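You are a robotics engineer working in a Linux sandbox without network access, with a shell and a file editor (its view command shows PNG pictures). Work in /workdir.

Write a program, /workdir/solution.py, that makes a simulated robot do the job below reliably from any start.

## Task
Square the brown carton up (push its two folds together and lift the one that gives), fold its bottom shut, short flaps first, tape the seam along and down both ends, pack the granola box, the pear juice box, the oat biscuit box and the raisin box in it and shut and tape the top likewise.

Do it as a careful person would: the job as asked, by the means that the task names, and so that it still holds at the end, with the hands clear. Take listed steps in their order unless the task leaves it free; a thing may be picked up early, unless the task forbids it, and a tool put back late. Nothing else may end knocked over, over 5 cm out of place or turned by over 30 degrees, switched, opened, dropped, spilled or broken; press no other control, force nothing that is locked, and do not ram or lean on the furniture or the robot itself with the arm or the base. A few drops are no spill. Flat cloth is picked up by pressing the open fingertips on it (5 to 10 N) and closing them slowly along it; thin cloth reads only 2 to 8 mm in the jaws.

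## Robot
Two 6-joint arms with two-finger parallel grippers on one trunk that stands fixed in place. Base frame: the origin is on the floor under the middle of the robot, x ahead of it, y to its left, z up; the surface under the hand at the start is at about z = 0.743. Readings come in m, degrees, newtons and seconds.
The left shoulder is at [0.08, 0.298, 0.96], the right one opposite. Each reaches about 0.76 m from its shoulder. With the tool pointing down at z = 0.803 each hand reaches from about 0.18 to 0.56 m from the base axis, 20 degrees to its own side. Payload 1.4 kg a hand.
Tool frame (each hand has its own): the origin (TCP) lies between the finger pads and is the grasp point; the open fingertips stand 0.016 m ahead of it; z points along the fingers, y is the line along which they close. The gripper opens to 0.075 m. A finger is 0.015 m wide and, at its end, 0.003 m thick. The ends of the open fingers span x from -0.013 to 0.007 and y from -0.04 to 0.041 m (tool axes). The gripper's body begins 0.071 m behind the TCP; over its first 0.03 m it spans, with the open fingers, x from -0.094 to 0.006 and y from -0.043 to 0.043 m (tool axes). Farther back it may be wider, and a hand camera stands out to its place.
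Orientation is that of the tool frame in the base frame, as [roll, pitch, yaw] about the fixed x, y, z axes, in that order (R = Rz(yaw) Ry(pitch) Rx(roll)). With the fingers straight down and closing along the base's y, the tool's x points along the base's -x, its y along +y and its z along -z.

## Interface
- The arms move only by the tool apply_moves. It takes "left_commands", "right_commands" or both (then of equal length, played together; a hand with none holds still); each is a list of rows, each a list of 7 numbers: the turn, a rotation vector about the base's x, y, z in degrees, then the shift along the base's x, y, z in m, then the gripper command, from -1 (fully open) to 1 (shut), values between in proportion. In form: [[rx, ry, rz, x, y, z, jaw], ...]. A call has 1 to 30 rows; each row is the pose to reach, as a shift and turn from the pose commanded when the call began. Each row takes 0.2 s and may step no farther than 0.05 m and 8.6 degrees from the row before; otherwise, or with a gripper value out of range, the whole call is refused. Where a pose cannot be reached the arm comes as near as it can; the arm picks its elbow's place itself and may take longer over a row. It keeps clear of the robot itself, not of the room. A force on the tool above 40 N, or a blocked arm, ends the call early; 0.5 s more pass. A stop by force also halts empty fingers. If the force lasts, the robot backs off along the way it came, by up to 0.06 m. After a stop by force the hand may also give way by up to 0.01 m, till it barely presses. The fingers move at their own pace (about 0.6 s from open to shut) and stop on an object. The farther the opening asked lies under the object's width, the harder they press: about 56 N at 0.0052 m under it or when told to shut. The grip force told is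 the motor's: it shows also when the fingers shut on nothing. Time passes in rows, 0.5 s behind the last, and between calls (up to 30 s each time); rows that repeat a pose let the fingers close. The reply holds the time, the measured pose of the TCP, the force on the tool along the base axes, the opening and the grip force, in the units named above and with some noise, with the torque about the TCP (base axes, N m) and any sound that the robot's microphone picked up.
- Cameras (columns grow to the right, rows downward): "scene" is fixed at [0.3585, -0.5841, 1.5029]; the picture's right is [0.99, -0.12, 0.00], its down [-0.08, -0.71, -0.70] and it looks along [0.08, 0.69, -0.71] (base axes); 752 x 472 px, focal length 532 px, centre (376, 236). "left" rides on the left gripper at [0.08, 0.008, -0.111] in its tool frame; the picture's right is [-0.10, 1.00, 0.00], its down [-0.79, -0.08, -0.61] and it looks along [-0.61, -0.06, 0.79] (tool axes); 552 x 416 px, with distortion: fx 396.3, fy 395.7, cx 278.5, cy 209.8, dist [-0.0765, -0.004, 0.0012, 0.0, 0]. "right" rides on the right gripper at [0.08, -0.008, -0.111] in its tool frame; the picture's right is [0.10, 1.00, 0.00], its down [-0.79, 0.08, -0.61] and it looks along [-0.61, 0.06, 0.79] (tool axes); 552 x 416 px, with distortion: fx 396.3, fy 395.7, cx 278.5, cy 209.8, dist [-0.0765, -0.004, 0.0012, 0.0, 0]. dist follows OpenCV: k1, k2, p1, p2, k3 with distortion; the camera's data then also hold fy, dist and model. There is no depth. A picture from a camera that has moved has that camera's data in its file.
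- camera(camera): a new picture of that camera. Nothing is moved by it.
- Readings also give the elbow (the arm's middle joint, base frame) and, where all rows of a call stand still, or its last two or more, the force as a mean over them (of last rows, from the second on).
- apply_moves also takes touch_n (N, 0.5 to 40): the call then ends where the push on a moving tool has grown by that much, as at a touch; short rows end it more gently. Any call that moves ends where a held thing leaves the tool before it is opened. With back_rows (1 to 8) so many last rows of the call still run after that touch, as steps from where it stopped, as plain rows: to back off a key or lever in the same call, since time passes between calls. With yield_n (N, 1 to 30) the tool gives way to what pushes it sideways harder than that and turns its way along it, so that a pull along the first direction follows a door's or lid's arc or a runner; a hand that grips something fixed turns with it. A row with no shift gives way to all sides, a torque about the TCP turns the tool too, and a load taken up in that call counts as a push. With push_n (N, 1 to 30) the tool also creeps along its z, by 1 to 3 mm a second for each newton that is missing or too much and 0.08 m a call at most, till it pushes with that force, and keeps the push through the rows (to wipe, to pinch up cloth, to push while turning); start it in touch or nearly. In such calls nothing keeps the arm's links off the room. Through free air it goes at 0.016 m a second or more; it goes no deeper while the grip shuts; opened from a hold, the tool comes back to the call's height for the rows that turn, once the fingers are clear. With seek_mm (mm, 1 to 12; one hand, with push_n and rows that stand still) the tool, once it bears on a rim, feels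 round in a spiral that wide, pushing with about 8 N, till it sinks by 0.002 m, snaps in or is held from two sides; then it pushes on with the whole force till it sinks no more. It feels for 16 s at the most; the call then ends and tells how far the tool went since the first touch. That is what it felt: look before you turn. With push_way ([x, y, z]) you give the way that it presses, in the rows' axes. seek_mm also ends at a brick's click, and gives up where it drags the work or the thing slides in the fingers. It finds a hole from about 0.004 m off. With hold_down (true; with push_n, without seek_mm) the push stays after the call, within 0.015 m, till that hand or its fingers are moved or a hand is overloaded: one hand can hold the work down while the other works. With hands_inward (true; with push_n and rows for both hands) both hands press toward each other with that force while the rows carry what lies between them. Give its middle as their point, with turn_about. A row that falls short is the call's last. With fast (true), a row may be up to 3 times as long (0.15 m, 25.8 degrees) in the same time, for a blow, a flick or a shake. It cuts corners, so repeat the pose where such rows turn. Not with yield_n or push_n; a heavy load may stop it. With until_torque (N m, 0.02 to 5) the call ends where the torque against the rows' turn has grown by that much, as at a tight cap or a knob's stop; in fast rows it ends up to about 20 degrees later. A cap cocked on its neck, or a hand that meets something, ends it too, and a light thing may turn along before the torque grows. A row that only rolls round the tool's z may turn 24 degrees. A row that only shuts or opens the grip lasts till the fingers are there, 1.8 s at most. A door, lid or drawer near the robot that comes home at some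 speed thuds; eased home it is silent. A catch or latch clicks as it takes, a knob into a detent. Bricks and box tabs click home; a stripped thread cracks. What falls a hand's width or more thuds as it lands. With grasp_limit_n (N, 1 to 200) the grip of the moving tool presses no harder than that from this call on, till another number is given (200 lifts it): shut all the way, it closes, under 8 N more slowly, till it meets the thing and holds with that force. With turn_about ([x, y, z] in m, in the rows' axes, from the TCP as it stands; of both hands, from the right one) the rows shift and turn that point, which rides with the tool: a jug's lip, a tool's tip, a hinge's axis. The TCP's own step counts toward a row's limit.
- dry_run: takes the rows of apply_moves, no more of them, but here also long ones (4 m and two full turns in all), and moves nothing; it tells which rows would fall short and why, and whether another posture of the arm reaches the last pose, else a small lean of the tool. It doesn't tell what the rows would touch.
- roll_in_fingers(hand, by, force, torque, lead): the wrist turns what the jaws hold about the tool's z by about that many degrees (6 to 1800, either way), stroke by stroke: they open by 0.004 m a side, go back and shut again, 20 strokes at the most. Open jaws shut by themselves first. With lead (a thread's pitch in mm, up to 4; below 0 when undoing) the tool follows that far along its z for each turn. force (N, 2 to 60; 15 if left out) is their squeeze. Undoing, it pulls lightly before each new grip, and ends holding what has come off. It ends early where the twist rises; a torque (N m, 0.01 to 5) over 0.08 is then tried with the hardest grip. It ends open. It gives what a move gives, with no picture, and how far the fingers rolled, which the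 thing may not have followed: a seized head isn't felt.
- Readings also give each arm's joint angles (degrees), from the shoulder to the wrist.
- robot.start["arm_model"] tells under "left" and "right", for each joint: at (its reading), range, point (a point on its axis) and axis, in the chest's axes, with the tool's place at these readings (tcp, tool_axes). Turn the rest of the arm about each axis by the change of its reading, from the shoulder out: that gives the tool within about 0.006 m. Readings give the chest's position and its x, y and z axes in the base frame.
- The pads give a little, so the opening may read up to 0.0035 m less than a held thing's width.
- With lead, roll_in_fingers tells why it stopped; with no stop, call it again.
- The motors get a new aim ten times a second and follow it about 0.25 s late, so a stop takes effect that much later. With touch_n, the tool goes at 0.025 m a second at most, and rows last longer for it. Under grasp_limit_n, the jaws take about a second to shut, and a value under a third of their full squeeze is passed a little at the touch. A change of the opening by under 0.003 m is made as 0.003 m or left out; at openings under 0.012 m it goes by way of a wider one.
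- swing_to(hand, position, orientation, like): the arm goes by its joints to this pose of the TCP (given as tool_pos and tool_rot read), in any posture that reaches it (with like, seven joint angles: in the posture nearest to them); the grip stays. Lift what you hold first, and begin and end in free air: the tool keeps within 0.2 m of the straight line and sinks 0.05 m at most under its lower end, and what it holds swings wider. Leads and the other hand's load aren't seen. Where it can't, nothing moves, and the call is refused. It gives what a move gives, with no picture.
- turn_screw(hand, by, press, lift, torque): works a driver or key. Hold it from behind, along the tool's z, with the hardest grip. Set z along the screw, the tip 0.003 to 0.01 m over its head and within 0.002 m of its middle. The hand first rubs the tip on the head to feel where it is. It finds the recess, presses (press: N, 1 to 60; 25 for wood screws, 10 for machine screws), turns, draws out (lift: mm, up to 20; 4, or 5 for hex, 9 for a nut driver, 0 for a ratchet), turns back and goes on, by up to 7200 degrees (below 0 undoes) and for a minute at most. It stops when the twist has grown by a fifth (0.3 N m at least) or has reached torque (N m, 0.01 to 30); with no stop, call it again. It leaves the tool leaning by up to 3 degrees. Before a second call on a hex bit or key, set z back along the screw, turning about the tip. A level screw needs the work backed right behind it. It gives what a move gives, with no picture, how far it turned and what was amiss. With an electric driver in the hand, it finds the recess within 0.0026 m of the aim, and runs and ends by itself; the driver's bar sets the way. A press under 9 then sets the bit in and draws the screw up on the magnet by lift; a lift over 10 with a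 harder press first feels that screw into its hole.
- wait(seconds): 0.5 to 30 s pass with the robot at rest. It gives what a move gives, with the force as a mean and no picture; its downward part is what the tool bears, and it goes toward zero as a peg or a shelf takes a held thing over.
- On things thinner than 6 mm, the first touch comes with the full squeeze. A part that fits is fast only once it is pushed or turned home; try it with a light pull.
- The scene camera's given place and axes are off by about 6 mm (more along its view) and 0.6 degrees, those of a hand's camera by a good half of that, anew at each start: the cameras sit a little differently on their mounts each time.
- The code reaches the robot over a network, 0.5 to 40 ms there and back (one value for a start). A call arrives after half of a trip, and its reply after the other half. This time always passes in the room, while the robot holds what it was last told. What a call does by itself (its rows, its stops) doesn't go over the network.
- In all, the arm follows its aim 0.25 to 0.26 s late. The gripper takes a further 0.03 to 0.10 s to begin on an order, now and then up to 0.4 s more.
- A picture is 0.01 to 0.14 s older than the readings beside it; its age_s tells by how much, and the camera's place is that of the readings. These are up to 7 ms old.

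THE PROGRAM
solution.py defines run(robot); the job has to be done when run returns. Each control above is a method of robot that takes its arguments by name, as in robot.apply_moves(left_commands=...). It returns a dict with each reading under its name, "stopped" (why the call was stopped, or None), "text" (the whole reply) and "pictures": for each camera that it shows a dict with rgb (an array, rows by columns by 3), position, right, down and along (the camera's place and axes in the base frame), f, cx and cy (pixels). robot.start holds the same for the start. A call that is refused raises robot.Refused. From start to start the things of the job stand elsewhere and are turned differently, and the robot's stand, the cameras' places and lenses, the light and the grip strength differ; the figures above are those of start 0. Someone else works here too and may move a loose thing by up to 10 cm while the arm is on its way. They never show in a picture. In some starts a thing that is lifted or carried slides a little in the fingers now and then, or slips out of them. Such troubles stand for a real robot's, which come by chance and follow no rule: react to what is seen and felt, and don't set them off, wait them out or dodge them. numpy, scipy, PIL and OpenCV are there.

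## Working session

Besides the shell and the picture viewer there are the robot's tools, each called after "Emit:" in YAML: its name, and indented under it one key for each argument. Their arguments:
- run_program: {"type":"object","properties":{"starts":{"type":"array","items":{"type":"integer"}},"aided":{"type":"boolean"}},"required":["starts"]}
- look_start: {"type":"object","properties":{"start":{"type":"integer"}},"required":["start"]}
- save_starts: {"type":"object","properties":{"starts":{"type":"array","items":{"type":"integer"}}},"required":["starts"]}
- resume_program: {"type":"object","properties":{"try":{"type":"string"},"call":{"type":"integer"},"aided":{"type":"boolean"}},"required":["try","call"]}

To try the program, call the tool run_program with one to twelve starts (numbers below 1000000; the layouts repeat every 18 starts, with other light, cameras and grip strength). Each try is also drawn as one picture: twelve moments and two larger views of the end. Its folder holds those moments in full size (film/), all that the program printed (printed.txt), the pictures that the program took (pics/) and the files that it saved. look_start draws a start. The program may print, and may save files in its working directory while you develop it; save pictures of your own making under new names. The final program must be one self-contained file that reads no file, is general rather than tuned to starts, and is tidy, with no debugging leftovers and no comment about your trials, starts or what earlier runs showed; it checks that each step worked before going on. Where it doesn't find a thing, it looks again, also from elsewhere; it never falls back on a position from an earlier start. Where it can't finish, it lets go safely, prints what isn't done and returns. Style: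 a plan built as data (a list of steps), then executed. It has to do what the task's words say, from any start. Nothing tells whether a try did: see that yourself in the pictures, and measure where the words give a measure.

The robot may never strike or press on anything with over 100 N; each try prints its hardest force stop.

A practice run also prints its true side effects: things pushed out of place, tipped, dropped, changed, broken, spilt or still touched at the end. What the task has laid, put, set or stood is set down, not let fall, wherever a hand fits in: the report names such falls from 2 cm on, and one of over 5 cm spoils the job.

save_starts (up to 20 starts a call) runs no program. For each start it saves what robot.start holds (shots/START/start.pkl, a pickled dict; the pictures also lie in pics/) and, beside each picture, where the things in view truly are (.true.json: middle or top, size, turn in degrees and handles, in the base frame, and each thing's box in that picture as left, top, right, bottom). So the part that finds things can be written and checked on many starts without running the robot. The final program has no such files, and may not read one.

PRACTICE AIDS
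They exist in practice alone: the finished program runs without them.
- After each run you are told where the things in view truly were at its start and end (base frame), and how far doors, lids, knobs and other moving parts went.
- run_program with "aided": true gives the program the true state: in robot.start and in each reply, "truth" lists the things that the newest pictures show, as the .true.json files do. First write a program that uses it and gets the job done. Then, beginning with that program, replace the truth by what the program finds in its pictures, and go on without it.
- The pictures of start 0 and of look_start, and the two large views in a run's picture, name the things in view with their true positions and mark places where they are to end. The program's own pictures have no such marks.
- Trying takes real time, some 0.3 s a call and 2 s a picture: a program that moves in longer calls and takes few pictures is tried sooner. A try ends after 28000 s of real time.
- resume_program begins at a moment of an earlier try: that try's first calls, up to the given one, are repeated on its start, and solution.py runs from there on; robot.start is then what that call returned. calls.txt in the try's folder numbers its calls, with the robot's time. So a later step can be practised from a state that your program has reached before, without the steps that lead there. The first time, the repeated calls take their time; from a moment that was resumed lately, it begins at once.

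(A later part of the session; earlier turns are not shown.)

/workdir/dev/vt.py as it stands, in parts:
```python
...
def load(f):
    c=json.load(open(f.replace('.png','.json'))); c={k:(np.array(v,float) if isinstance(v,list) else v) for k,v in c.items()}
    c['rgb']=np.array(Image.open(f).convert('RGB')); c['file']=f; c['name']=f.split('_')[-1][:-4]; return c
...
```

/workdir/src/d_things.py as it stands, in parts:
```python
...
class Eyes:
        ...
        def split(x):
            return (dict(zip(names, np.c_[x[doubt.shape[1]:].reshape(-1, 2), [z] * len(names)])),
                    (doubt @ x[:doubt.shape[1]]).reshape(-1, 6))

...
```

```bash
cd /workdir; ls runs/158_start268 runs/158_start271; wc -l runs/158_start268/calls.txt; grep -n -i "left the tool\|thud\|stopped" runs/158_start268/calls.txt | cut -c1-300 | head -20; head -30 runs/158_start268/calls.txt | cut -c1-200
```

```text
runs/158_start268:
calls.txt
film
film.png
pics
printed.txt
solution.py

runs/158_start271:
calls.txt
film
film.png
pics
printed.txt
solution.py
876 runs/158_start268/calls.txt
1 2.6 s apply_moves
2 2.6 s camera
3 2.6 s camera
4 2.6 s camera
5 4.5 s apply_moves
6 4.5 s camera
7 4.5 s camera
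8 6.7 s apply_moves
9 6.7 s camera
10 6.7 s camera
11 8.8 s apply_moves
12 8.8 s camera
13 8.9 s camera
14 10.8 s apply_moves
15 10.8 s camera
16 10.8 s camera
17 10.8 s camera
18 15.4 s apply_moves
19 15.4 s camera
20 15.4 s camera
21 19.1 s apply_moves
22 19.1 s camera
23 19.2 s camera
24 21.7 s apply_moves
25 21.7 s camera
26 21.7 s camera
27 24.3 s apply_moves
28 24.3 s camera
29 24.3 s camera
30 24.3 s camera
```

```bash
cd /workdir && cat src/l_boxes.py src/n_pack.py
```

```text
# ---------------------------------------------------------------- moving the boxes on the table

BOX_LEAN, BOX_OFFSET = combinations((0, 10, 20, 25, 30, 35, 40, 45), (-0.015, 0, 0.015))


def box_grasps(box):
    """Grasps across a box's width, the fingers leaning toward its x."""
    return Grasp(vec(BOX_OFFSET, 0, max(box.size[2] - 0.008, 0.021)), Ry(180 - BOX_LEAN))


def both_ways(box):
    return [box, replace(box, yaw=box.yaw + 180)]


def ease_of_grasps(bench, box):
    return ease_of(bench, 'left', box, box_grasps(box))


def free_spots(bench, box, x, y, yaw):
    """How far a box would stay from all other things and from the table's edge at each of many poses."""
    along, across = combinations(np.linspace(-0.5, 0.5, 5), (-0.5, 0, 0.5))
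    points = vec(x, y, bench.z + 0.01)[:, None] + turned(Rz(yaw)[..., None, :, :], vec(along, across, 0) * box.size)
    others = bench.surroundings(box.name)[1:] + [bench.carton.footprint()]
    return np.minimum(distance_to(others, points), 3 * bench.from_edge(points)).min(axis=-1)


def drag_aim(bench, hand, thing, shift):
    """The merit of the best way for shut fingertips to slide a thing by a shift, and their aim; 0 where there is none."""
    dip, roll, swivel = combinations((30, 35, 40, 50, 60, 80, 100, 120), (-90, -70, 0, 70, 90), (-20, 0, 20))
    outward = unit((thing.place - ARM_BASE[hand]) * LEVEL)
    spots = thing.size * (UP + np.clip((dip[:, None] - 80) / 200, -0.1, 0.2) * outward @ Rz(thing.yaw))
    aims = Aim(thing.at(ROLL + 0.027 * UP) - 0.02 * outward if thing.name == GUN else thing.at(spots),
               slant(heading(outward) + swivel, dip, roll), -UP)
    obstacles = bench.obstacles(thing.name)
    stages = [(aims.shifted(by), obstacles) for by in (0.04 * UP, -0.012 * unit(shift), shift / 2, shift)]
    spare = bench.robot.comfort(hand, stages, 0.0) - slips(aims)
    merit = (spare > 0.004) * (1 + np.minimum(spare, ENOUGH) - (np.abs(dip - 80) + np.abs(swivel)) / 10000)
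    return merit.max(), aims[merit.argmax()]


def drags_for(bench, box):
    """Ways to slide a box with fingertips on its top, as (goal, hand, aim); first those that leave it easiest to grasp."""
    options = []
    for length, azimuth in zip(*combinations((0.04, 0.08, 0.12, 0.16, 0.2, 0.25), range(0, 360, 20))):
        shift = length * direction(azimuth)
        x, y, _ = (box.place + np.linspace(0, 1, 8)[:, None] * shift).T
        gaps = free_spots(bench, box, x, y, box.yaw)
        if gaps.min() < min(0.01, gaps[0] - 0.002) or gaps[-1] < 0.01:
            continue
        goal = replace(box, place=box.place + shift)
        ease = min(max(ease_of_grasps(bench, way).max() for way in both_ways(goal)), ENOUGH)
        for hand in SIDE:
            merit, aim = drag_aim(bench, hand, box, shift)
            if merit:
                options.append((merit + ease - length / 100, goal, hand, aim))
    return [option[1:] for option in sorted(options, key=lambda option: -option[0])]


def drag(bench, goal, hand, aim, press=5):
    """Slide a thing to a goal with shut fingertips that press on its top at an aim.

    The strokes are short and begin behind that place, so that fingertips which slip neither tip it over nor drop off it.
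    Fingers that lean into the stroke wedge themselves down, so they are pressed less.
    """
    robot, name, origin = bench.robot, goal.name, bench.things[goal.name]
    look_at(bench, hand, name)
    thing = still_there(bench, origin)
    robot.travel(bench.obstacles(), 0.0, **{hand: aim.shifted(thing.place - origin.place + 0.04 * UP)})
    robot.settle(hand)
    for _ in range(2 + int(norm(goal.place - origin.place) / 0.02)):
        stroke = (goal.place - thing.place) * min(1, 0.03 / norm(goal.place - thing.place))
        start = aim.shifted(thing.place - origin.place - 0.4 * stroke)
        robot.move(step=0.015, rest=0, **{hand: start.shifted(0.018 * UP)})
        force = press * np.interp(aim.R[:, 2] @ unit(stroke), (0, 0.5), (1, 0.4)) * (unit(stroke) / 3 - UP)
        robot.move(step=0.004, rest=0, **{hand: [start.shifted(ZERO, -share * UP) for share in (0, 0.7, 1.4)]})
        robot.move(step=0.006, **{hand: [start.shifted(share * stroke - 0.002 * UP, force) for share in (0.25, 1)]})
        robot.move(step=0.015, **{hand: start.shifted(stroke + 0.035 * UP)})
        bench.things[name] = replace(thing, place=thing.place + stroke)
        bench.spot(name, [bench.view(hand), bench.view('scene')])
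        astray, thing = norm(bench.things[name].place - thing.place - stroke / 2) > 0.03, bench.things[name]
        if astray or norm(goal.place - thing.place) < 0.009:
            break
    look_at(bench, hand, name)


def carry_for(bench, box, suits):
    """How the left hand can carry a box to a place that suits, as (the box, grasp, goal); None where it cannot."""
    ease = [ease_of_grasps(bench, way) for way in both_ways(box)]
    x, y, aside = combinations(np.arange(0.2, 0.72, 0.025), np.arange(-0.15, 0.7, 0.02), range(-60, 91, 30))
    reach = vec(x, y, 0) - ARM_BASE['left'] * LEVEL
    gaps = free_spots(bench, box, x, y, heading(reach) + aside)
    merit = (3 * np.minimum(gaps, 0.04) + np.minimum(y, 0.27) - np.maximum(np.abs(norm(reach) - 0.42), 0.08)
             - np.abs(aside) / 2000 - 0.1 * norm(vec(x, y, bench.z) - box.place))
    for i in [i for i in np.argsort(-merit) if gaps[i] > 0.02][:400 if np.max(ease) > 0.004 else 0]:
        goal = replace(box, place=vec(x[i], y[i], bench.z), yaw=heading(reach[i]) + aside[i])
        spare = np.minimum(ease, ease_of_grasps(bench, goal) - 0.005)
        if spare.max() > 0.004 and suits(goal):
            merit = np.minimum(spare, ENOUGH) - np.abs(BOX_OFFSET) / 5 - BOX_LEAN / 30000
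            way, best = np.unravel_index(np.argmax(merit), merit.shape)
            return both_ways(box)[way], box_grasps(box)[best], goal
    return None


def move_box(bench, name, suits):
    """Bring a box to where suits(box) holds, if possible within easy reach of the left hand; tells whether it is there."""
    for _ in range(4):
        box = bench.things[name]
        if carry := carry_for(bench, box, suits):
            bench.things[name], grasp, goal = carry
            pick_up(bench, 'left', name, grasp)
            put_down(bench, 'left', grasp, goal)
            return True
        drags = drags_for(bench, box)
        within_grasp = max(ease_of_grasps(bench, way).max() for way in both_ways(box)) > 0.004
        chosen = next(itertools.chain((way for way in drags[:6] if suits(way[0]) or carry_for(bench, way[0], suits)),
                                      (way for way in drags[6:] if suits(way[0])), () if within_grasp else drags), None)
        if chosen is None:
            return False
        drag(bench, *chosen)
        if suits(bench.things[name]):
            return True
    return False


# ---------------------------------------------------------------- turning the carton over and packing it

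def pivot_hold(bench, carton):
    """The room to spare and the hands' aims for tipping the carton on by 90 degrees.

    It hangs between two shut fingertips, off its middle so that its weight helps. Only nearly level fingers hold it.
    """
    shares = np.linspace(0, 1, 9)
    path = [replace(carton, place=carton.place + 0.02 * sin(180 * k) * UP, tip=carton.tip + 90 * k) for k in shares]
    x, z = (0.066, 0.0) if carton.tip < -90 else (0.01, 0.042)
    cone, dip, roll = combinations(range(-20, 36, 5), (0, 8), range(-90, 31, 30))
    stages, least = [{} for _ in path], min(map(bench.free_round, (path[0], path[-1])))
    for hand, side in SIDE.items():
        aims = [Aim(c.at(x, side * (LENGTH + CARD) / 2, z),
                    slant(c.yaw - side * (90 - cone), dip, -side * (roll + min(60, 120 * k))), -side * c.R[:, 1])
                for c, k in zip(path, shares)]
        tests = aims[::2] + [aim.shifted(-0.03 * aim.force) for aim in (aims[0], aims[-1])]
        spare = bench.robot.comfort(hand, [(aim, bench.surroundings()) for aim in tests], 0.0) - sum(map(slips, aims))
        best = np.argmax(np.minimum(spare, ENOUGH) - (np.abs(cone) + dip) / 30000)
        least = min(least, spare[best])
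        for stage, aim in zip(stages, aims):
            stage[hand] = aim[best]
    return least, stages


def turn_over(bench):
    """Turn the carton from its open end onto its taped bottom."""
    robot = bench.robot
    if not bench.carton.based:
        bench.carton = bench.last_seen = Carton(bench.carton.place, bench.carton.yaw, tip=-180.0, skew=0.0, based=True)
    while bench.carton.tip < 0:
        bring_carton(bench, (0.44, -0.04, 0), lambda *case: pivot_hold(*case)[0])
        start, stages = bench.carton, pivot_hold(bench, bench.carton)[1]
        robot.travel(bench.obstacles(), 0.0, **each(stages[0], lambda aim: aim.shifted(-0.03 * aim.force)))
        robot.settle(*SIDE)
        held = [each(stage, lambda aim: replace(aim, force=9 * aim.force)) for stage in stages]
        robot.follow([stages[0], held[0]], step=0.005, rest=2)
        robot.follow(held[1:-1], step=0.015, turn=6, rest=0)
        bench.carton = replace(start, tip=start.tip + 90)
        robot.follow(held[-1:], step=0.005, rest=2)
        robot.follow([stages[-1], each(stages[-1], lambda aim: aim.shifted(-0.03 * aim.force))], step=0.012)
        bench.look()
        if bench.carton.tip == start.tip:
            raise Failed('the carton has not turned')


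SLOTS = [(1, -1), (-1, -1), (1, 1), (-1, 1)]          # the corners of the carton's floor, in the order of filling
SWINGS = (0, -12, -24)                                # how the hand may lean across the carton as it comes in
UPRIGHT = 8                                           # the cameras cannot tell a flap that leans less from an upright one


def in_slot(box, slot):
    """A box in a corner of the carton, in the carton's axes."""
    row, end = slot
    return replace(box, place=vec(0.005 + 0.037 * row, end * (box.size[0] / 2 + 0.011), 1.5 * CARD - HEIGHT / 2), yaw=90 * end)


def on_table(carton, packed):
    return Thing(packed.name, carton.at(*packed.place), carton.yaw + packed.yaw)


def way_in(carton, box, grasp, swing):
    """Aims that lower a box down the middle of the carton and then bring it into its corner, tilted a little."""
    x, y, _ = box.place
    tilt, aims = 1 if x < 0 else -18, []
    for across, back, rise, lean in ((0, 0.012, HEIGHT + FLAP + 0.02, swing), (0, 0.01, 0.13, swing / 2 - 4),
                                     (0, 0.006, 0.06, -9), (x, 0.003, 0.05, tilt), (x, 0, 0.026 * abs(sin(tilt)), tilt)):
        R = carton.R @ Ry(lean) @ Rz(box.yaw)
        place = carton.at(across, y - np.sign(y) * back, box.place[2] + rise)
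        aims.append(Aim(place + turned(R, grasp.p), R @ grasp.R, point=ZERO))
    return aims


def ease_of_packing(bench, carton, box):
    """The room to spare on the way in, for each swing and each grasp."""
    carton = carton.folded(**{name: 0.0 for name, angle in carton.flaps.items() if abs(angle) < UPRIGHT})
    inside = carton.blocks(solid=False) + [replace(on_table(carton, other).blocks()[0], touchable=True)
                                           for other in bench.packed.values()]
    return np.array([bench.robot.comfort('left', [(aim, inside) for aim in way_in(carton, box, box_grasps(box), swing)], 0.06)
                     for swing in SWINGS])


def room_to_pack(bench, carton):
    bench, spare = bench.imagined(), []
    for slot in SLOTS[len(bench.packed):]:
        box = in_slot(Thing(BOXES[0], ZERO, 0), slot)
        spare.append(ease_of_packing(bench, carton, box).max())
        bench.packed = {**bench.packed, slot: box}
        if spare[-1] < 0:
            break
    return 2 * min(spare)


def share_inside(bench, name):
    """The share of the carton's floor on which a box's colour shows from above."""
    carton = bench.carton
    side, swivel = combinations((-90, 90), (0, -20, 20))
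    R = slant(carton.yaw + side + swivel, 120)
    aims = Aim(carton.at(0, 0, 0.31) - R @ CAMERA, R, point=ZERO)
    spare = bench.robot.comfort('left', [(aims, bench.surroundings())], FULL_OPENING)
    above = aims[np.argmax(np.minimum(spare, ENOUGH))]
    bench.robot.travel(bench.obstacles(), FULL_OPENING, left=above, right=bench.resting('right'))
    view = bench.view('left')
    x, y = combinations(np.linspace(-0.45, 0.45, 40), np.linspace(-0.47, 0.47, 56))
    return looks_like(name, sample(view.tones, view.project(carton.at(x * WIDTH, y * LENGTH, -0.015))[None]), SHADED_COLOUR).mean()


def account_for(bench, name, let_go_inside):
    """Note a box that has left the jaws as packed, unless it lies on the table or is lost; tells whether it is packed."""
    if share_inside(bench, name) > 0.008 or (not bench.search(name) and let_go_inside):
        bench.packed[name] = in_slot(bench.things.pop(name), SLOTS[len(bench.packed)])
    return name in bench.packed


def put_in(bench, box, way):
    """Take a held box along a way into the carton, let it go there and draw the hand out."""
    robot, carton = bench.robot, bench.carton
    robot.travel(bench.surroundings(box.name) + carton.blocks(solid=False), pace=0.8, left=way[0])
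    robot.settle('left')
    robot.move(step=0.015, turn=4, left=way[1:-1])
    robot.settle('left')
    lower(robot, 'left', way[-1])
    if robot.place('left')[2] > way[-1].p[2] + 0.018:
        off_the_wall = -0.012 * np.sign(box.place[1]) * carton.R[:, 1]
        robot.move(step=0.01, left=way[-2].shifted(off_the_wall))
        lower(robot, 'left', way[-1].shifted(off_the_wall))
    if norm(robot.place('left') - robot.aim('left').p) > 0.03:
        raise Failed(f'the {box.name} does not get down into the carton')
    let_go(bench, box.name, box.size[1] + 0.009)
    robot.move(step=0.02, left=way[-2::-1])


def pack_a_box(bench):
    """Pack whichever box is the easiest to take."""
    robot = bench.robot
    if not bench.loose_boxes():
        return
    bring_carton(bench, (0.41, -0.03, -40), room_to_pack)
    carton, slot = bench.carton, SLOTS[len(bench.packed)]
    inside = {box.name: ease_of_packing(bench, carton, in_slot(box, slot)) for box in bench.loose_boxes()}
    if max(map(np.max, inside.values())) <= 0.003:
        raise Cramped('there is no room for the hand in the carton')

    def best_grasp(*boxes):
        ways = [way for box in boxes for way in both_ways(box)]
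        spare = np.array([np.minimum(ease_of_grasps(bench, way), inside[way.name]) for way in ways])
        awkward = (np.abs(SWINGS)[:, None] + np.abs(BOX_LEAN - 30) - 400 * BOX_OFFSET) / 30000
        way, swing, grasp = np.unravel_index(np.argmax(spare - awkward), spare.shape)
        return (ways[way], box_grasps(ways[way])[grasp], SWINGS[swing]) if spare.max() > 0.003 else None

    if not best_grasp(*bench.loose_boxes()):
        if not any(move_box(bench, name, best_grasp) for name in inside):
            shift_carton(bench, carton.moved(-0.15 * bench.table.R[:, 1]))
            move_box(bench, bench.loose_boxes()[0].name, lambda moved: moved.place[1] > 0.14)
            raise Failed('the carton was in the way of a box')
        bench.look()
        if miss_between(bench.carton, carton) > 0.025 or not best_grasp(*bench.loose_boxes()):
            raise Failed('the carton has been moved')
    box, grasp, swing = best_grasp(*bench.loose_boxes())
    bench.things[box.name] = box
    pick_up(bench, 'left', box.name, grasp)
    put_in(bench, in_slot(box, slot), way_in(bench.carton, in_slot(box, slot), grasp, swing))
    if not account_for(bench, box.name, True):
        raise Failed(f'the {box.name} is not in the carton')
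    bench.look()
```

```bash
cd /workdir && cat src/j_handle.py src/y_plan.py
```

```text
# ---------------------------------------------------------------- picking things up and putting them down

@dataclass
class Grasp:
    """The tool's pose in the frame of the thing that it holds."""
    p: np.ndarray
    R: np.ndarray

    def __getitem__(self, index):
        return Grasp(self.p[index], self.R[index])

    def on(self, thing):
        return Aim(thing.at(self.p), Rz(thing.yaw) @ self.R, point=ZERO)

    def in_tool(self, point):
        return (point - self.p) @ self.R


def jaws_for(thing):
    """How wide the jaws read on a thing, how far they open for it and how hard they may press."""
    if thing.name == GUN:
        return HANDLE_SIZE[1], 0.06, 200
    return thing.size[1] - 0.003, FULL_OPENING, 12


def load_of(thing, grasp):
    """A held thing's weight, its centre of mass and the balls that cover it, in the tool frame."""
    if thing.name == GUN:
        balls = [(ROLL, 0.06, 0.015), (ROLLER + vec(-0.016, 0.01, 0), 0.034, 0.04),
                 (HANDLE - 0.04 * EX, 0.025, 0.02), (HANDLE + 0.01 * EX, 0.025, 0.02)]
        weight, middle = 3.5, vec(0.02, 0, ROLL[2])
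    else:
        weight, middle, radius = 0.8, thing.size / 2 * UP, thing.size.min() / 2
        corners = vec(*combinations((-1, 0, 1), (-1, 1), (-1, 1))) * (thing.size / 2 - radius)
        balls = [(middle + corner, radius + 0.002, 0.025) for corner in np.unique(corners, axis=0)]
    mirror = vec(1, thing.face, 1)
    return weight, grasp.in_tool(middle) * mirror, [(*grasp.in_tool(centre) * mirror, *rest) for centre, *rest in balls]


def lifted(aim):
    return aim.shifted(0.055 * UP - 0.01 * aim.R[..., 2])


def ease_of(bench, hand, thing, grasp):
    """The room to spare for taking a thing with a grasp, or for putting it down."""
    aim, obstacles = grasp.on(thing), bench.obstacles(thing.name)
    return bench.robot.comfort(hand, [(aim, obstacles), (lifted(aim), obstacles)], jaws_for(thing)[1])


def hover_over(bench, hand, aim):
    """A pose near a grasp from which the hand's camera looks down on what is to be grasped."""
    rise, back, lean = combinations((0.07, 0.1, 0.13, 0.17, 0.21), np.arange(12) * 0.03, range(-30, 51, 10))
    aims = Aim(aim.p + rise[:, None] * UP + back[:, None] * unit(aim.R[:, 0] * LEVEL), aim.R @ Ry(lean), point=ZERO)
    sight = unit(aim.p - aims.p - aims.R @ CAMERA)
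    poor = norm(sight - aims.R @ vec(-0.5, 0, 0.866)) + np.maximum(sight[:, 2] + 0.75, 0)
    spare = bench.robot.comfort(hand, [(aims, bench.obstacles())], FULL_OPENING)
    merit = np.minimum(spare, ENOUGH) + 10 * np.minimum(spare, 0.008)
    return aims[np.argmax(merit - 0.03 * poor - 0.05 * np.abs(rise - 0.1) - 0.02 * back)]


def look_at(bench, hand, name, aim=None):
    """Find a thing from close by; where it is not in sight, search for it."""
    place, opening = bench.things[name].place, jaws_for(bench.things[name])[1]
    aim = aim or Aim(place + 0.03 * UP, slant(heading(place - ARM_BASE[hand]), 60))
    poses = {OTHER[hand]: bench.resting(OTHER[hand]), hand: hover_over(bench, hand, aim)}
    bench.robot.travel(bench.obstacles(), opening, **poses)
    if not bench.spot(name, [bench.view(hand), bench.view('scene')]):
        if not bench.search(name):
            raise Failed(f'the {name} is not found')
        bench.robot.travel(bench.obstacles(), opening, **poses)


def still_there(bench, thing):
    """Make sure that a thing which a hand is about to touch was last seen where the plan has it."""
    seen = bench.things[thing.name]
    tipped = (seen.stance, seen.face) != (thing.stance, thing.face)
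    if tipped or norm(seen.place - thing.place) > 0.024 or abs(seen.yaw - thing.yaw) > 10:
        raise Failed(f'the {thing.name} has been moved')
    return seen


def sits_in_jaws(bench, hand, name):
    return abs(bench.robot.opening(hand) - jaws_for(bench.things[name])[0]) < 0.005


def note_held(bench, hand, thing, grasp):
    bench.things[thing.name], bench.held[thing.name] = thing, (hand, grasp)
    bench.robot.arms[hand].carry(*load_of(thing, grasp))


def let_go(bench, name, opening=None):
    hand, _ = bench.held.pop(name)
    bench.robot.arms[hand].carry()
    bench.robot.grip(**{hand: opening or jaws_for(bench.things[name])[1]})


def pick_up(bench, hand, name, grasp):
    """Look at a thing closely, take it with a grasp and lift it off the table."""
    robot, thing = bench.robot, bench.things[name]
    _, opening, squeeze = jaws_for(thing)
    look_at(bench, hand, name, grasp.on(thing))
    thing = still_there(bench, thing)
    aim = grasp.on(thing)
    robot.travel(bench.obstacles(name), **{hand: lifted(aim)})
    robot.settle(hand)
    bench.spot(name, [bench.view(hand), bench.view('scene')])
    still_there(bench, thing)
    robot.move(step=0.005, touch=20, **{hand: aim})
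    robot.grip(squeeze, **{hand: 0.0})
    if not sits_in_jaws(bench, hand, name):
        robot.grip(**{hand: opening})
        raise Failed(f'the {name} does not sit in the jaws')
    note_held(bench, hand, thing, grasp)
    robot.move(step=0.02, **{hand: lifted(aim)})


def lower(robot, hand, down):
    """Lower a held thing toward an aim until something bears it."""
    above = robot.aim(hand)
    for share in np.linspace(0, 1, above.rows_to(down, 0.013, 90) + 1)[1:]:
        robot.move(step=0.007, **{hand: above.toward(down, share)})
        if (robot.place(hand) - robot.aim(hand).p)[2] > 0.012:
            return


def put_down(bench, hand, grasp, goal):
    """Set the held thing down as `goal` and let it go."""
    robot, aim = bench.robot, grasp.on(goal)
    robot.travel(bench.obstacles(goal.name), pace=0.7, **{hand: lifted(aim)})
    robot.settle(hand)
    robot.move(step=0.008, rest=2, **{hand: aim.shifted(-0.002 * UP)})
    bench.things[goal.name] = goal
    let_go(bench, goal.name)
    robot.move(**{hand: lifted(aim)})


# ---------------------------------------------------------------- the plan

ATTEMPTS = 10
MOST_DARING = 0.012       # about as much as the balls that cover an arm stand off it


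def back_off(bench, hand):
    """Draw a hand out of whatever it is at, always toward more room."""
    robot = bench.robot
    obstacles = bench.surroundings(*bench.held) + (bench.carton.blocks(solid=False) if bench.carton else [])
    aims = [robot.aim(hand).shifted(ZERO)]
    ways = unit(vec(*combinations((-1, 0, 1), (-1, 0, 1), (0.1, 1))))
    for _ in range(8):
        options = aims[-1].shifted(0.025 * ways)
        spare = robot.comfort(hand, [(options, obstacles, robot.arms[OTHER[hand]].q)])
        best = np.argmax(spare + 0.01 * ways @ (UP - options.R[:, 2]) - (robot.arms[hand].joints(options)[1] < 0))
        if robot.arms[hand].joints(options[best])[1] < 0:
            break
        aims.append(options[best])
        if spare[best] > 0.055:
            break
    robot.relax(hand)
    robot.move(step=0.012, **{hand: aims})


def recover(bench):
    """After a mishap: draw back, put down what is still held, and find what has moved."""
    robot, carton = bench.robot, bench.carton
    packing = carton and carton.based and not carton.tip
    inside = packing and norm(robot.place('left') - carton.centre) < 0.14 and carton.footprint().distance(robot.place('left')) < 0
    for hand, arm in robot.arms.items():
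        if not arm.weight and 0.001 < robot.opening(hand) < 0.045:
            robot.grip(**{hand: robot.opening(hand) + 0.03})
        back_off(bench, hand)
    for name, (hand, grasp) in list(bench.held.items()):
        if robot.opening(hand) > 0.015:
            put_down(bench, hand, grasp, bench.things[name])
        else:
            let_go(bench, name)
            if name in BOXES and packing:
                account_for(bench, name, inside)
            else:
                bench.search(name)
    if carton:
        unsure = [name for name, angle in carton.flaps.items() if angle < 75 and not carton.tip]
        bench.look(guesses=[carton, carton.sprung()], flaps=unsure)


def look_round(bench):
    bench.survey()


def clear_hands(bench):
    robot = bench.robot
    for name, (hand, _) in list(bench.held.items()):
        lower(robot, hand, robot.aim(hand).shifted((bench.z + 0.02 - robot.aim(hand).tcp[2]) * UP))
        let_go(bench, name)
        back_off(bench, hand)
    robot.travel(bench.obstacles(), FULL_OPENING, **{hand: bench.resting(hand) for hand in SIDE})


PLAN = [('look the table over', look_round),
        ('square the carton up', square_up),
        ('draw the tape gun within reach', draw_gun_near),
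        ('stand the carton up, bottom uppermost', stand_up),
        ('fold the short bottom flaps', fold_short_flaps),
        ('fold the long bottom flaps', fold_long_flaps),
        ('tape the bottom', tape_seam),
        ('turn the carton over', turn_over),
        *(('pack a box', pack_a_box) for _ in BOXES),
        ('fold the short top flaps', fold_short_flaps),
        ('fold the long top flaps', fold_long_flaps),
        ('tape the top', tape_seam),
        ('put the tape gun back', put_gun_back),
        ('draw the hands clear', clear_hands)]


def works(bench, what, action):
    try:
        action(bench)
    except (Failed, ValueError, bench.robot.api.Refused) as mishap:
        print(f'{what}: {mishap}')
        if isinstance(mishap, Cramped):
            bench.robot.daring = min(bench.robot.daring + 0.003, MOST_DARING)
        return False
    return True


def carry_out(bench, what, action):
    bench.robot.daring = bench.robot.berth = 0.0
    for _ in range(ATTEMPTS):
        if works(bench, what, action):
            return True
        if not any(works(bench, 'recover', recover) for _ in range(3)):
            break
    return False


def run(robot):
    bench = Bench(robot)
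    for i, step in enumerate(PLAN):
        if not carry_out(bench, *step):
            works(bench, *PLAN[-1])
            print('Not done:', '; '.join(what for what, _ in PLAN[i:-1]))
            return
```

View /workdir/runs/158_start268/film.png

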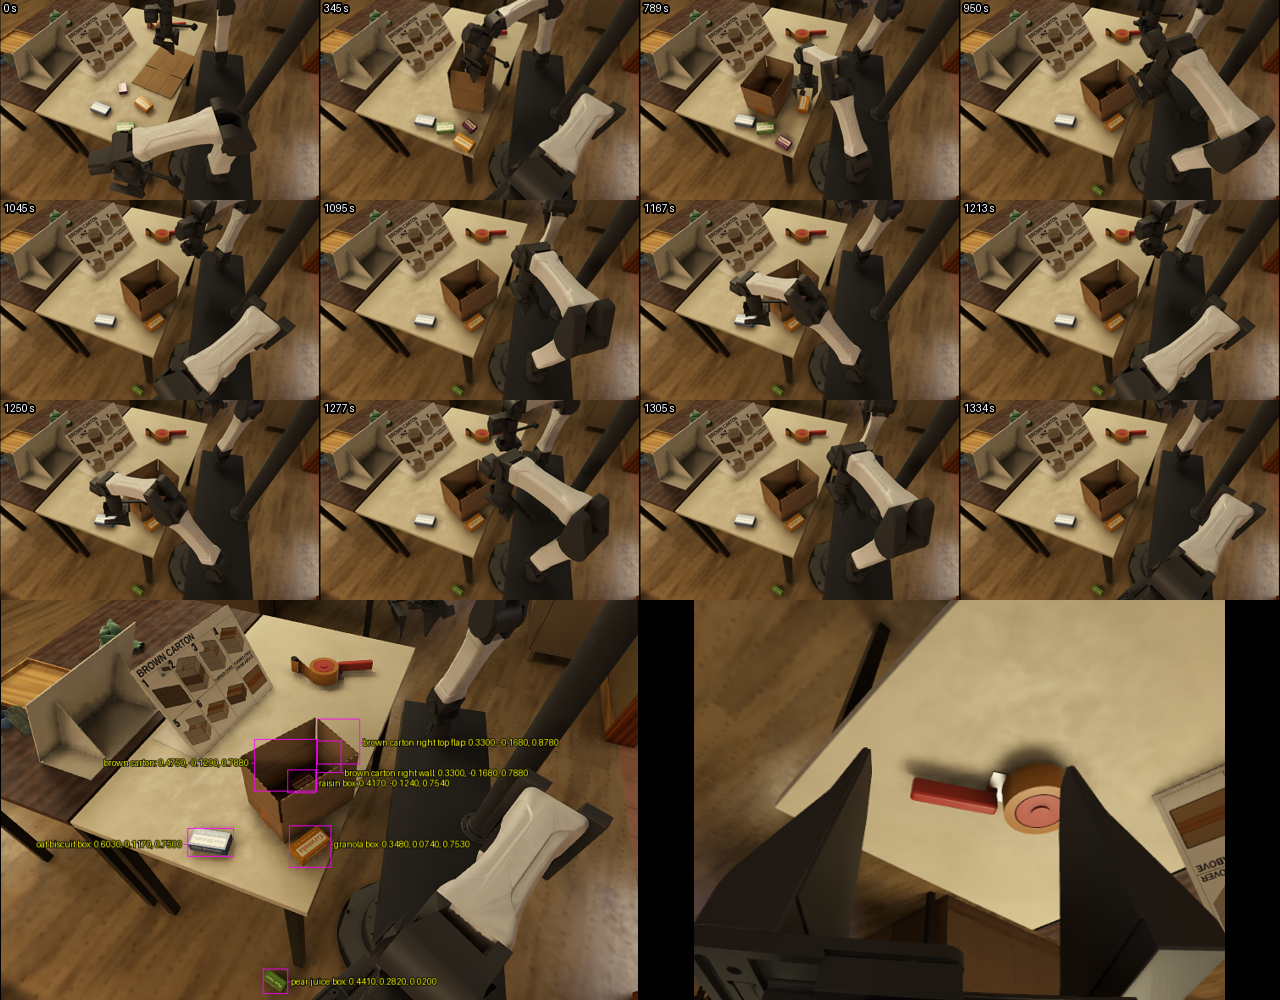

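View /workdir/runs/158_start271/film.png

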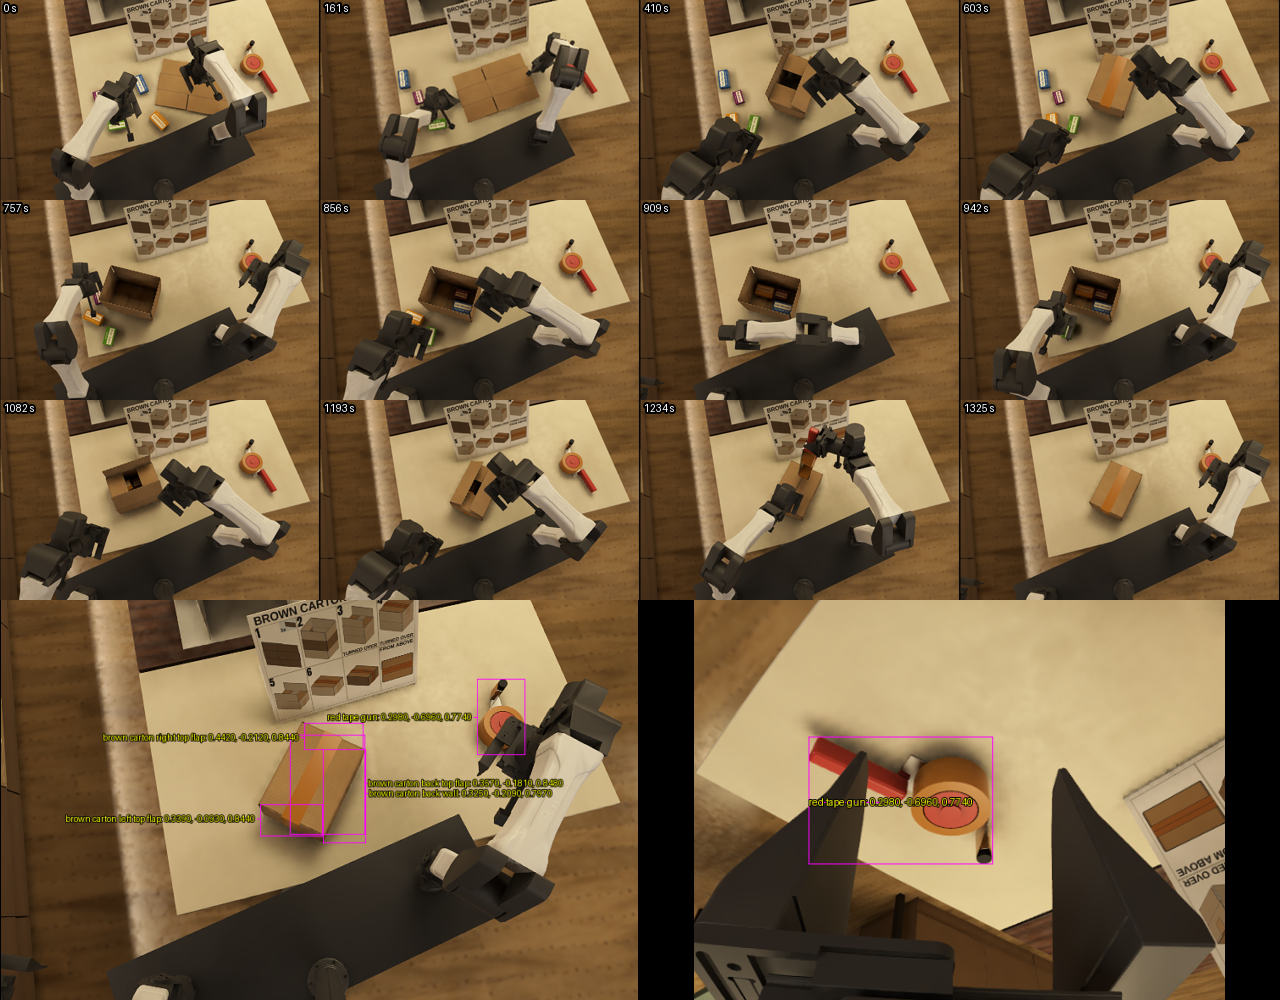

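```bash
cd /workdir && cat pv.py; ls runs/158_start271/pics | wc -l; ls runs/158_start271/pics | head -6; python3 - <<'E'
import json,glob,os
for r,lo,hi in (('158_start271',860,1000),('158_start268',780,960)):
    calls=[l.split() for l in open(f'runs/{r}/calls.txt')]
    cams=[c for c in calls if c[3]=='camera']
    fs=sorted(glob.glob(f'runs/{r}/pics/*.json'))
    print(r,len(cams),len(fs))
    print(os.path.basename(fs[0]),os.path.basename(fs[-1]), list(json.load(open(fs[-1])).keys()))
    print(' '.join(f"{c[0]}:{c[1]}{'c' if c[3]=='camera' else ''}" for c in calls if lo<float(c[1])<hi))
E
```

```text
import sys,glob
from PIL import Image,ImageDraw
# pv.py run_start cols scale i j k-l ... : pictures by their #number in out.txt
d=glob.glob('runs/%s'%sys.argv[1].replace('_','_start'))[0]; F=sorted(glob.glob(d+'/pics/*png'),key=lambda f:int(f.split('/')[-1].split('_')[0]))
import pickle; F=F[len(F)-len(pickle.load(open(d+'/pics.pkl','rb'))[0]):]
I=[i for a in sys.argv[4:] for i in range(int(a.split('-')[0]),int(a.split('-')[-1])+1)]; c=int(sys.argv[2]); s=float(sys.argv[3]); w,h=int(552*s),int(416*s)
M=Image.new('RGB',(w*c,h*-(-len(I)//c)))
for k,i in enumerate(I):
    im=Image.open(F[i-1]).convert('RGB')
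    if im.width>552: im=im.crop((63,0,689,472))
    im=im.resize((w,h),Image.LANCZOS).point(lambda x:255*(x/255)**.8); ImageDraw.Draw(im).text((2,2),'#%d %s'%(i,F[i-1].split('/')[-1]),fill='cyan'); M.paste(im,(k%c*w,k//c*h))
M.save('v/a.png')
368
000_left.json
000_left.png
000_right.json
000_right.png
000_scene.json
000_scene.png
158_start271 181 184
000_left.json 741_scene.json ['position', 'right', 'down', 'along', 'f', 'cx', 'cy', 'age_s']
450:862.4 451:862.4c 452:862.4c 453:865.0 454:865.9 455:865.9c 456:865.9c 457:870.0 458:872.9 459:874.5 460:878.6 461:879.5 462:883.1 463:884.0 464:885.1 465:886.2 466:887.4 467:888.5 468:889.8 469:893.4 470:895.9 471:895.9c 472:902.6 473:903.3 474:903.3c 475:903.3c 476:903.3c 477:909.2 478:909.2c 479:909.2c 480:910.9 481:911.8 482:912.7 483:914.7 484:916.7 485:918.0 486:918.0c 487:918.0c 488:919.4 489:921.3 490:922.8 491:924.1 492:924.1c 493:924.2c 494:925.4 495:927.3 496:928.8 497:930.1 498:930.1c 499:930.1c 500:932.0 501:932.0c 502:932.0c 503:937.6 504:937.6c 505:937.7c 506:937.7c 507:942.4 508:942.4c 509:942.4c 510:944.7 511:945.7 512:945.7c 513:945.7c 514:949.6 515:952.9 516:954.5 517:961.0 518:962.0 519:965.5 520:966.4 521:967.5 522:968.6 523:969.8 524:970.9 525:972.2 526:975.9 527:978.5 528:978.5c 529:985.0 530:985.8 531:985.8c 532:985.8c 533:985.8c 534:990.6 535:991.5 536:992.8 537:994.5 538:999.5
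158_start268 406 409
000_left.json 903_scene.json ['position', 'right', 'down', 'along', 'f', 'cx', 'cy', 'age_s']
421:788.7 422:788.7c 423:788.7c 424:791.1 425:792.0 426:792.0c 427:792.1c 428:796.4 429:799.1 430:800.6 431:806.4 432:807.3 433:810.0 434:811.3 435:812.6 436:819.1 437:822.5 438:826.4 439:827.3 440:828.8 441:829.7 442:835.9 443:835.9c 444:835.9c 445:835.9c 446:840.1 447:840.1c 448:840.2c 449:842.6 450:843.5 451:843.5c 452:843.5c 453:847.4 454:850.5 455:852.0 456:857.1 457:858.0 458:861.5 459:862.4 460:863.5 461:864.7 462:865.8 463:866.9 464:868.2 465:872.1 466:878.7 467:880.9 468:880.9c 469:887.4 470:887.4c 471:887.4c 472:887.4c 473:892.6 474:892.6c 475:892.7c 476:895.2 477:896.1 478:896.1c 479:896.1c 480:900.5 481:903.5 482:905.2 483:908.6 484:909.3 485:910.0 486:911.5 487:915.0 488:916.3 489:921.3 490:921.3c 491:926.0 492:926.0c 493:926.1c 494:926.1c 495:928.3 496:928.3c 497:928.3c 498:930.5 499:930.5c 500:930.5c 501:932.6 502:932.6c 503:932.7c 504:934.8 505:934.8c 506:934.8c 507:934.8c 508:939.4 509:939.4c 510:939.4c 511:943.2 512:943.2c 513:943.2c 514:945.8 515:945.8c 516:945.8c 517:948.3 518:948.3c 519:948.3c 520:948.3c 521:950.4 522:950.4c 523:950.4c 524:950.4c 525:957.4 526:957.4c 527:957.4c
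```

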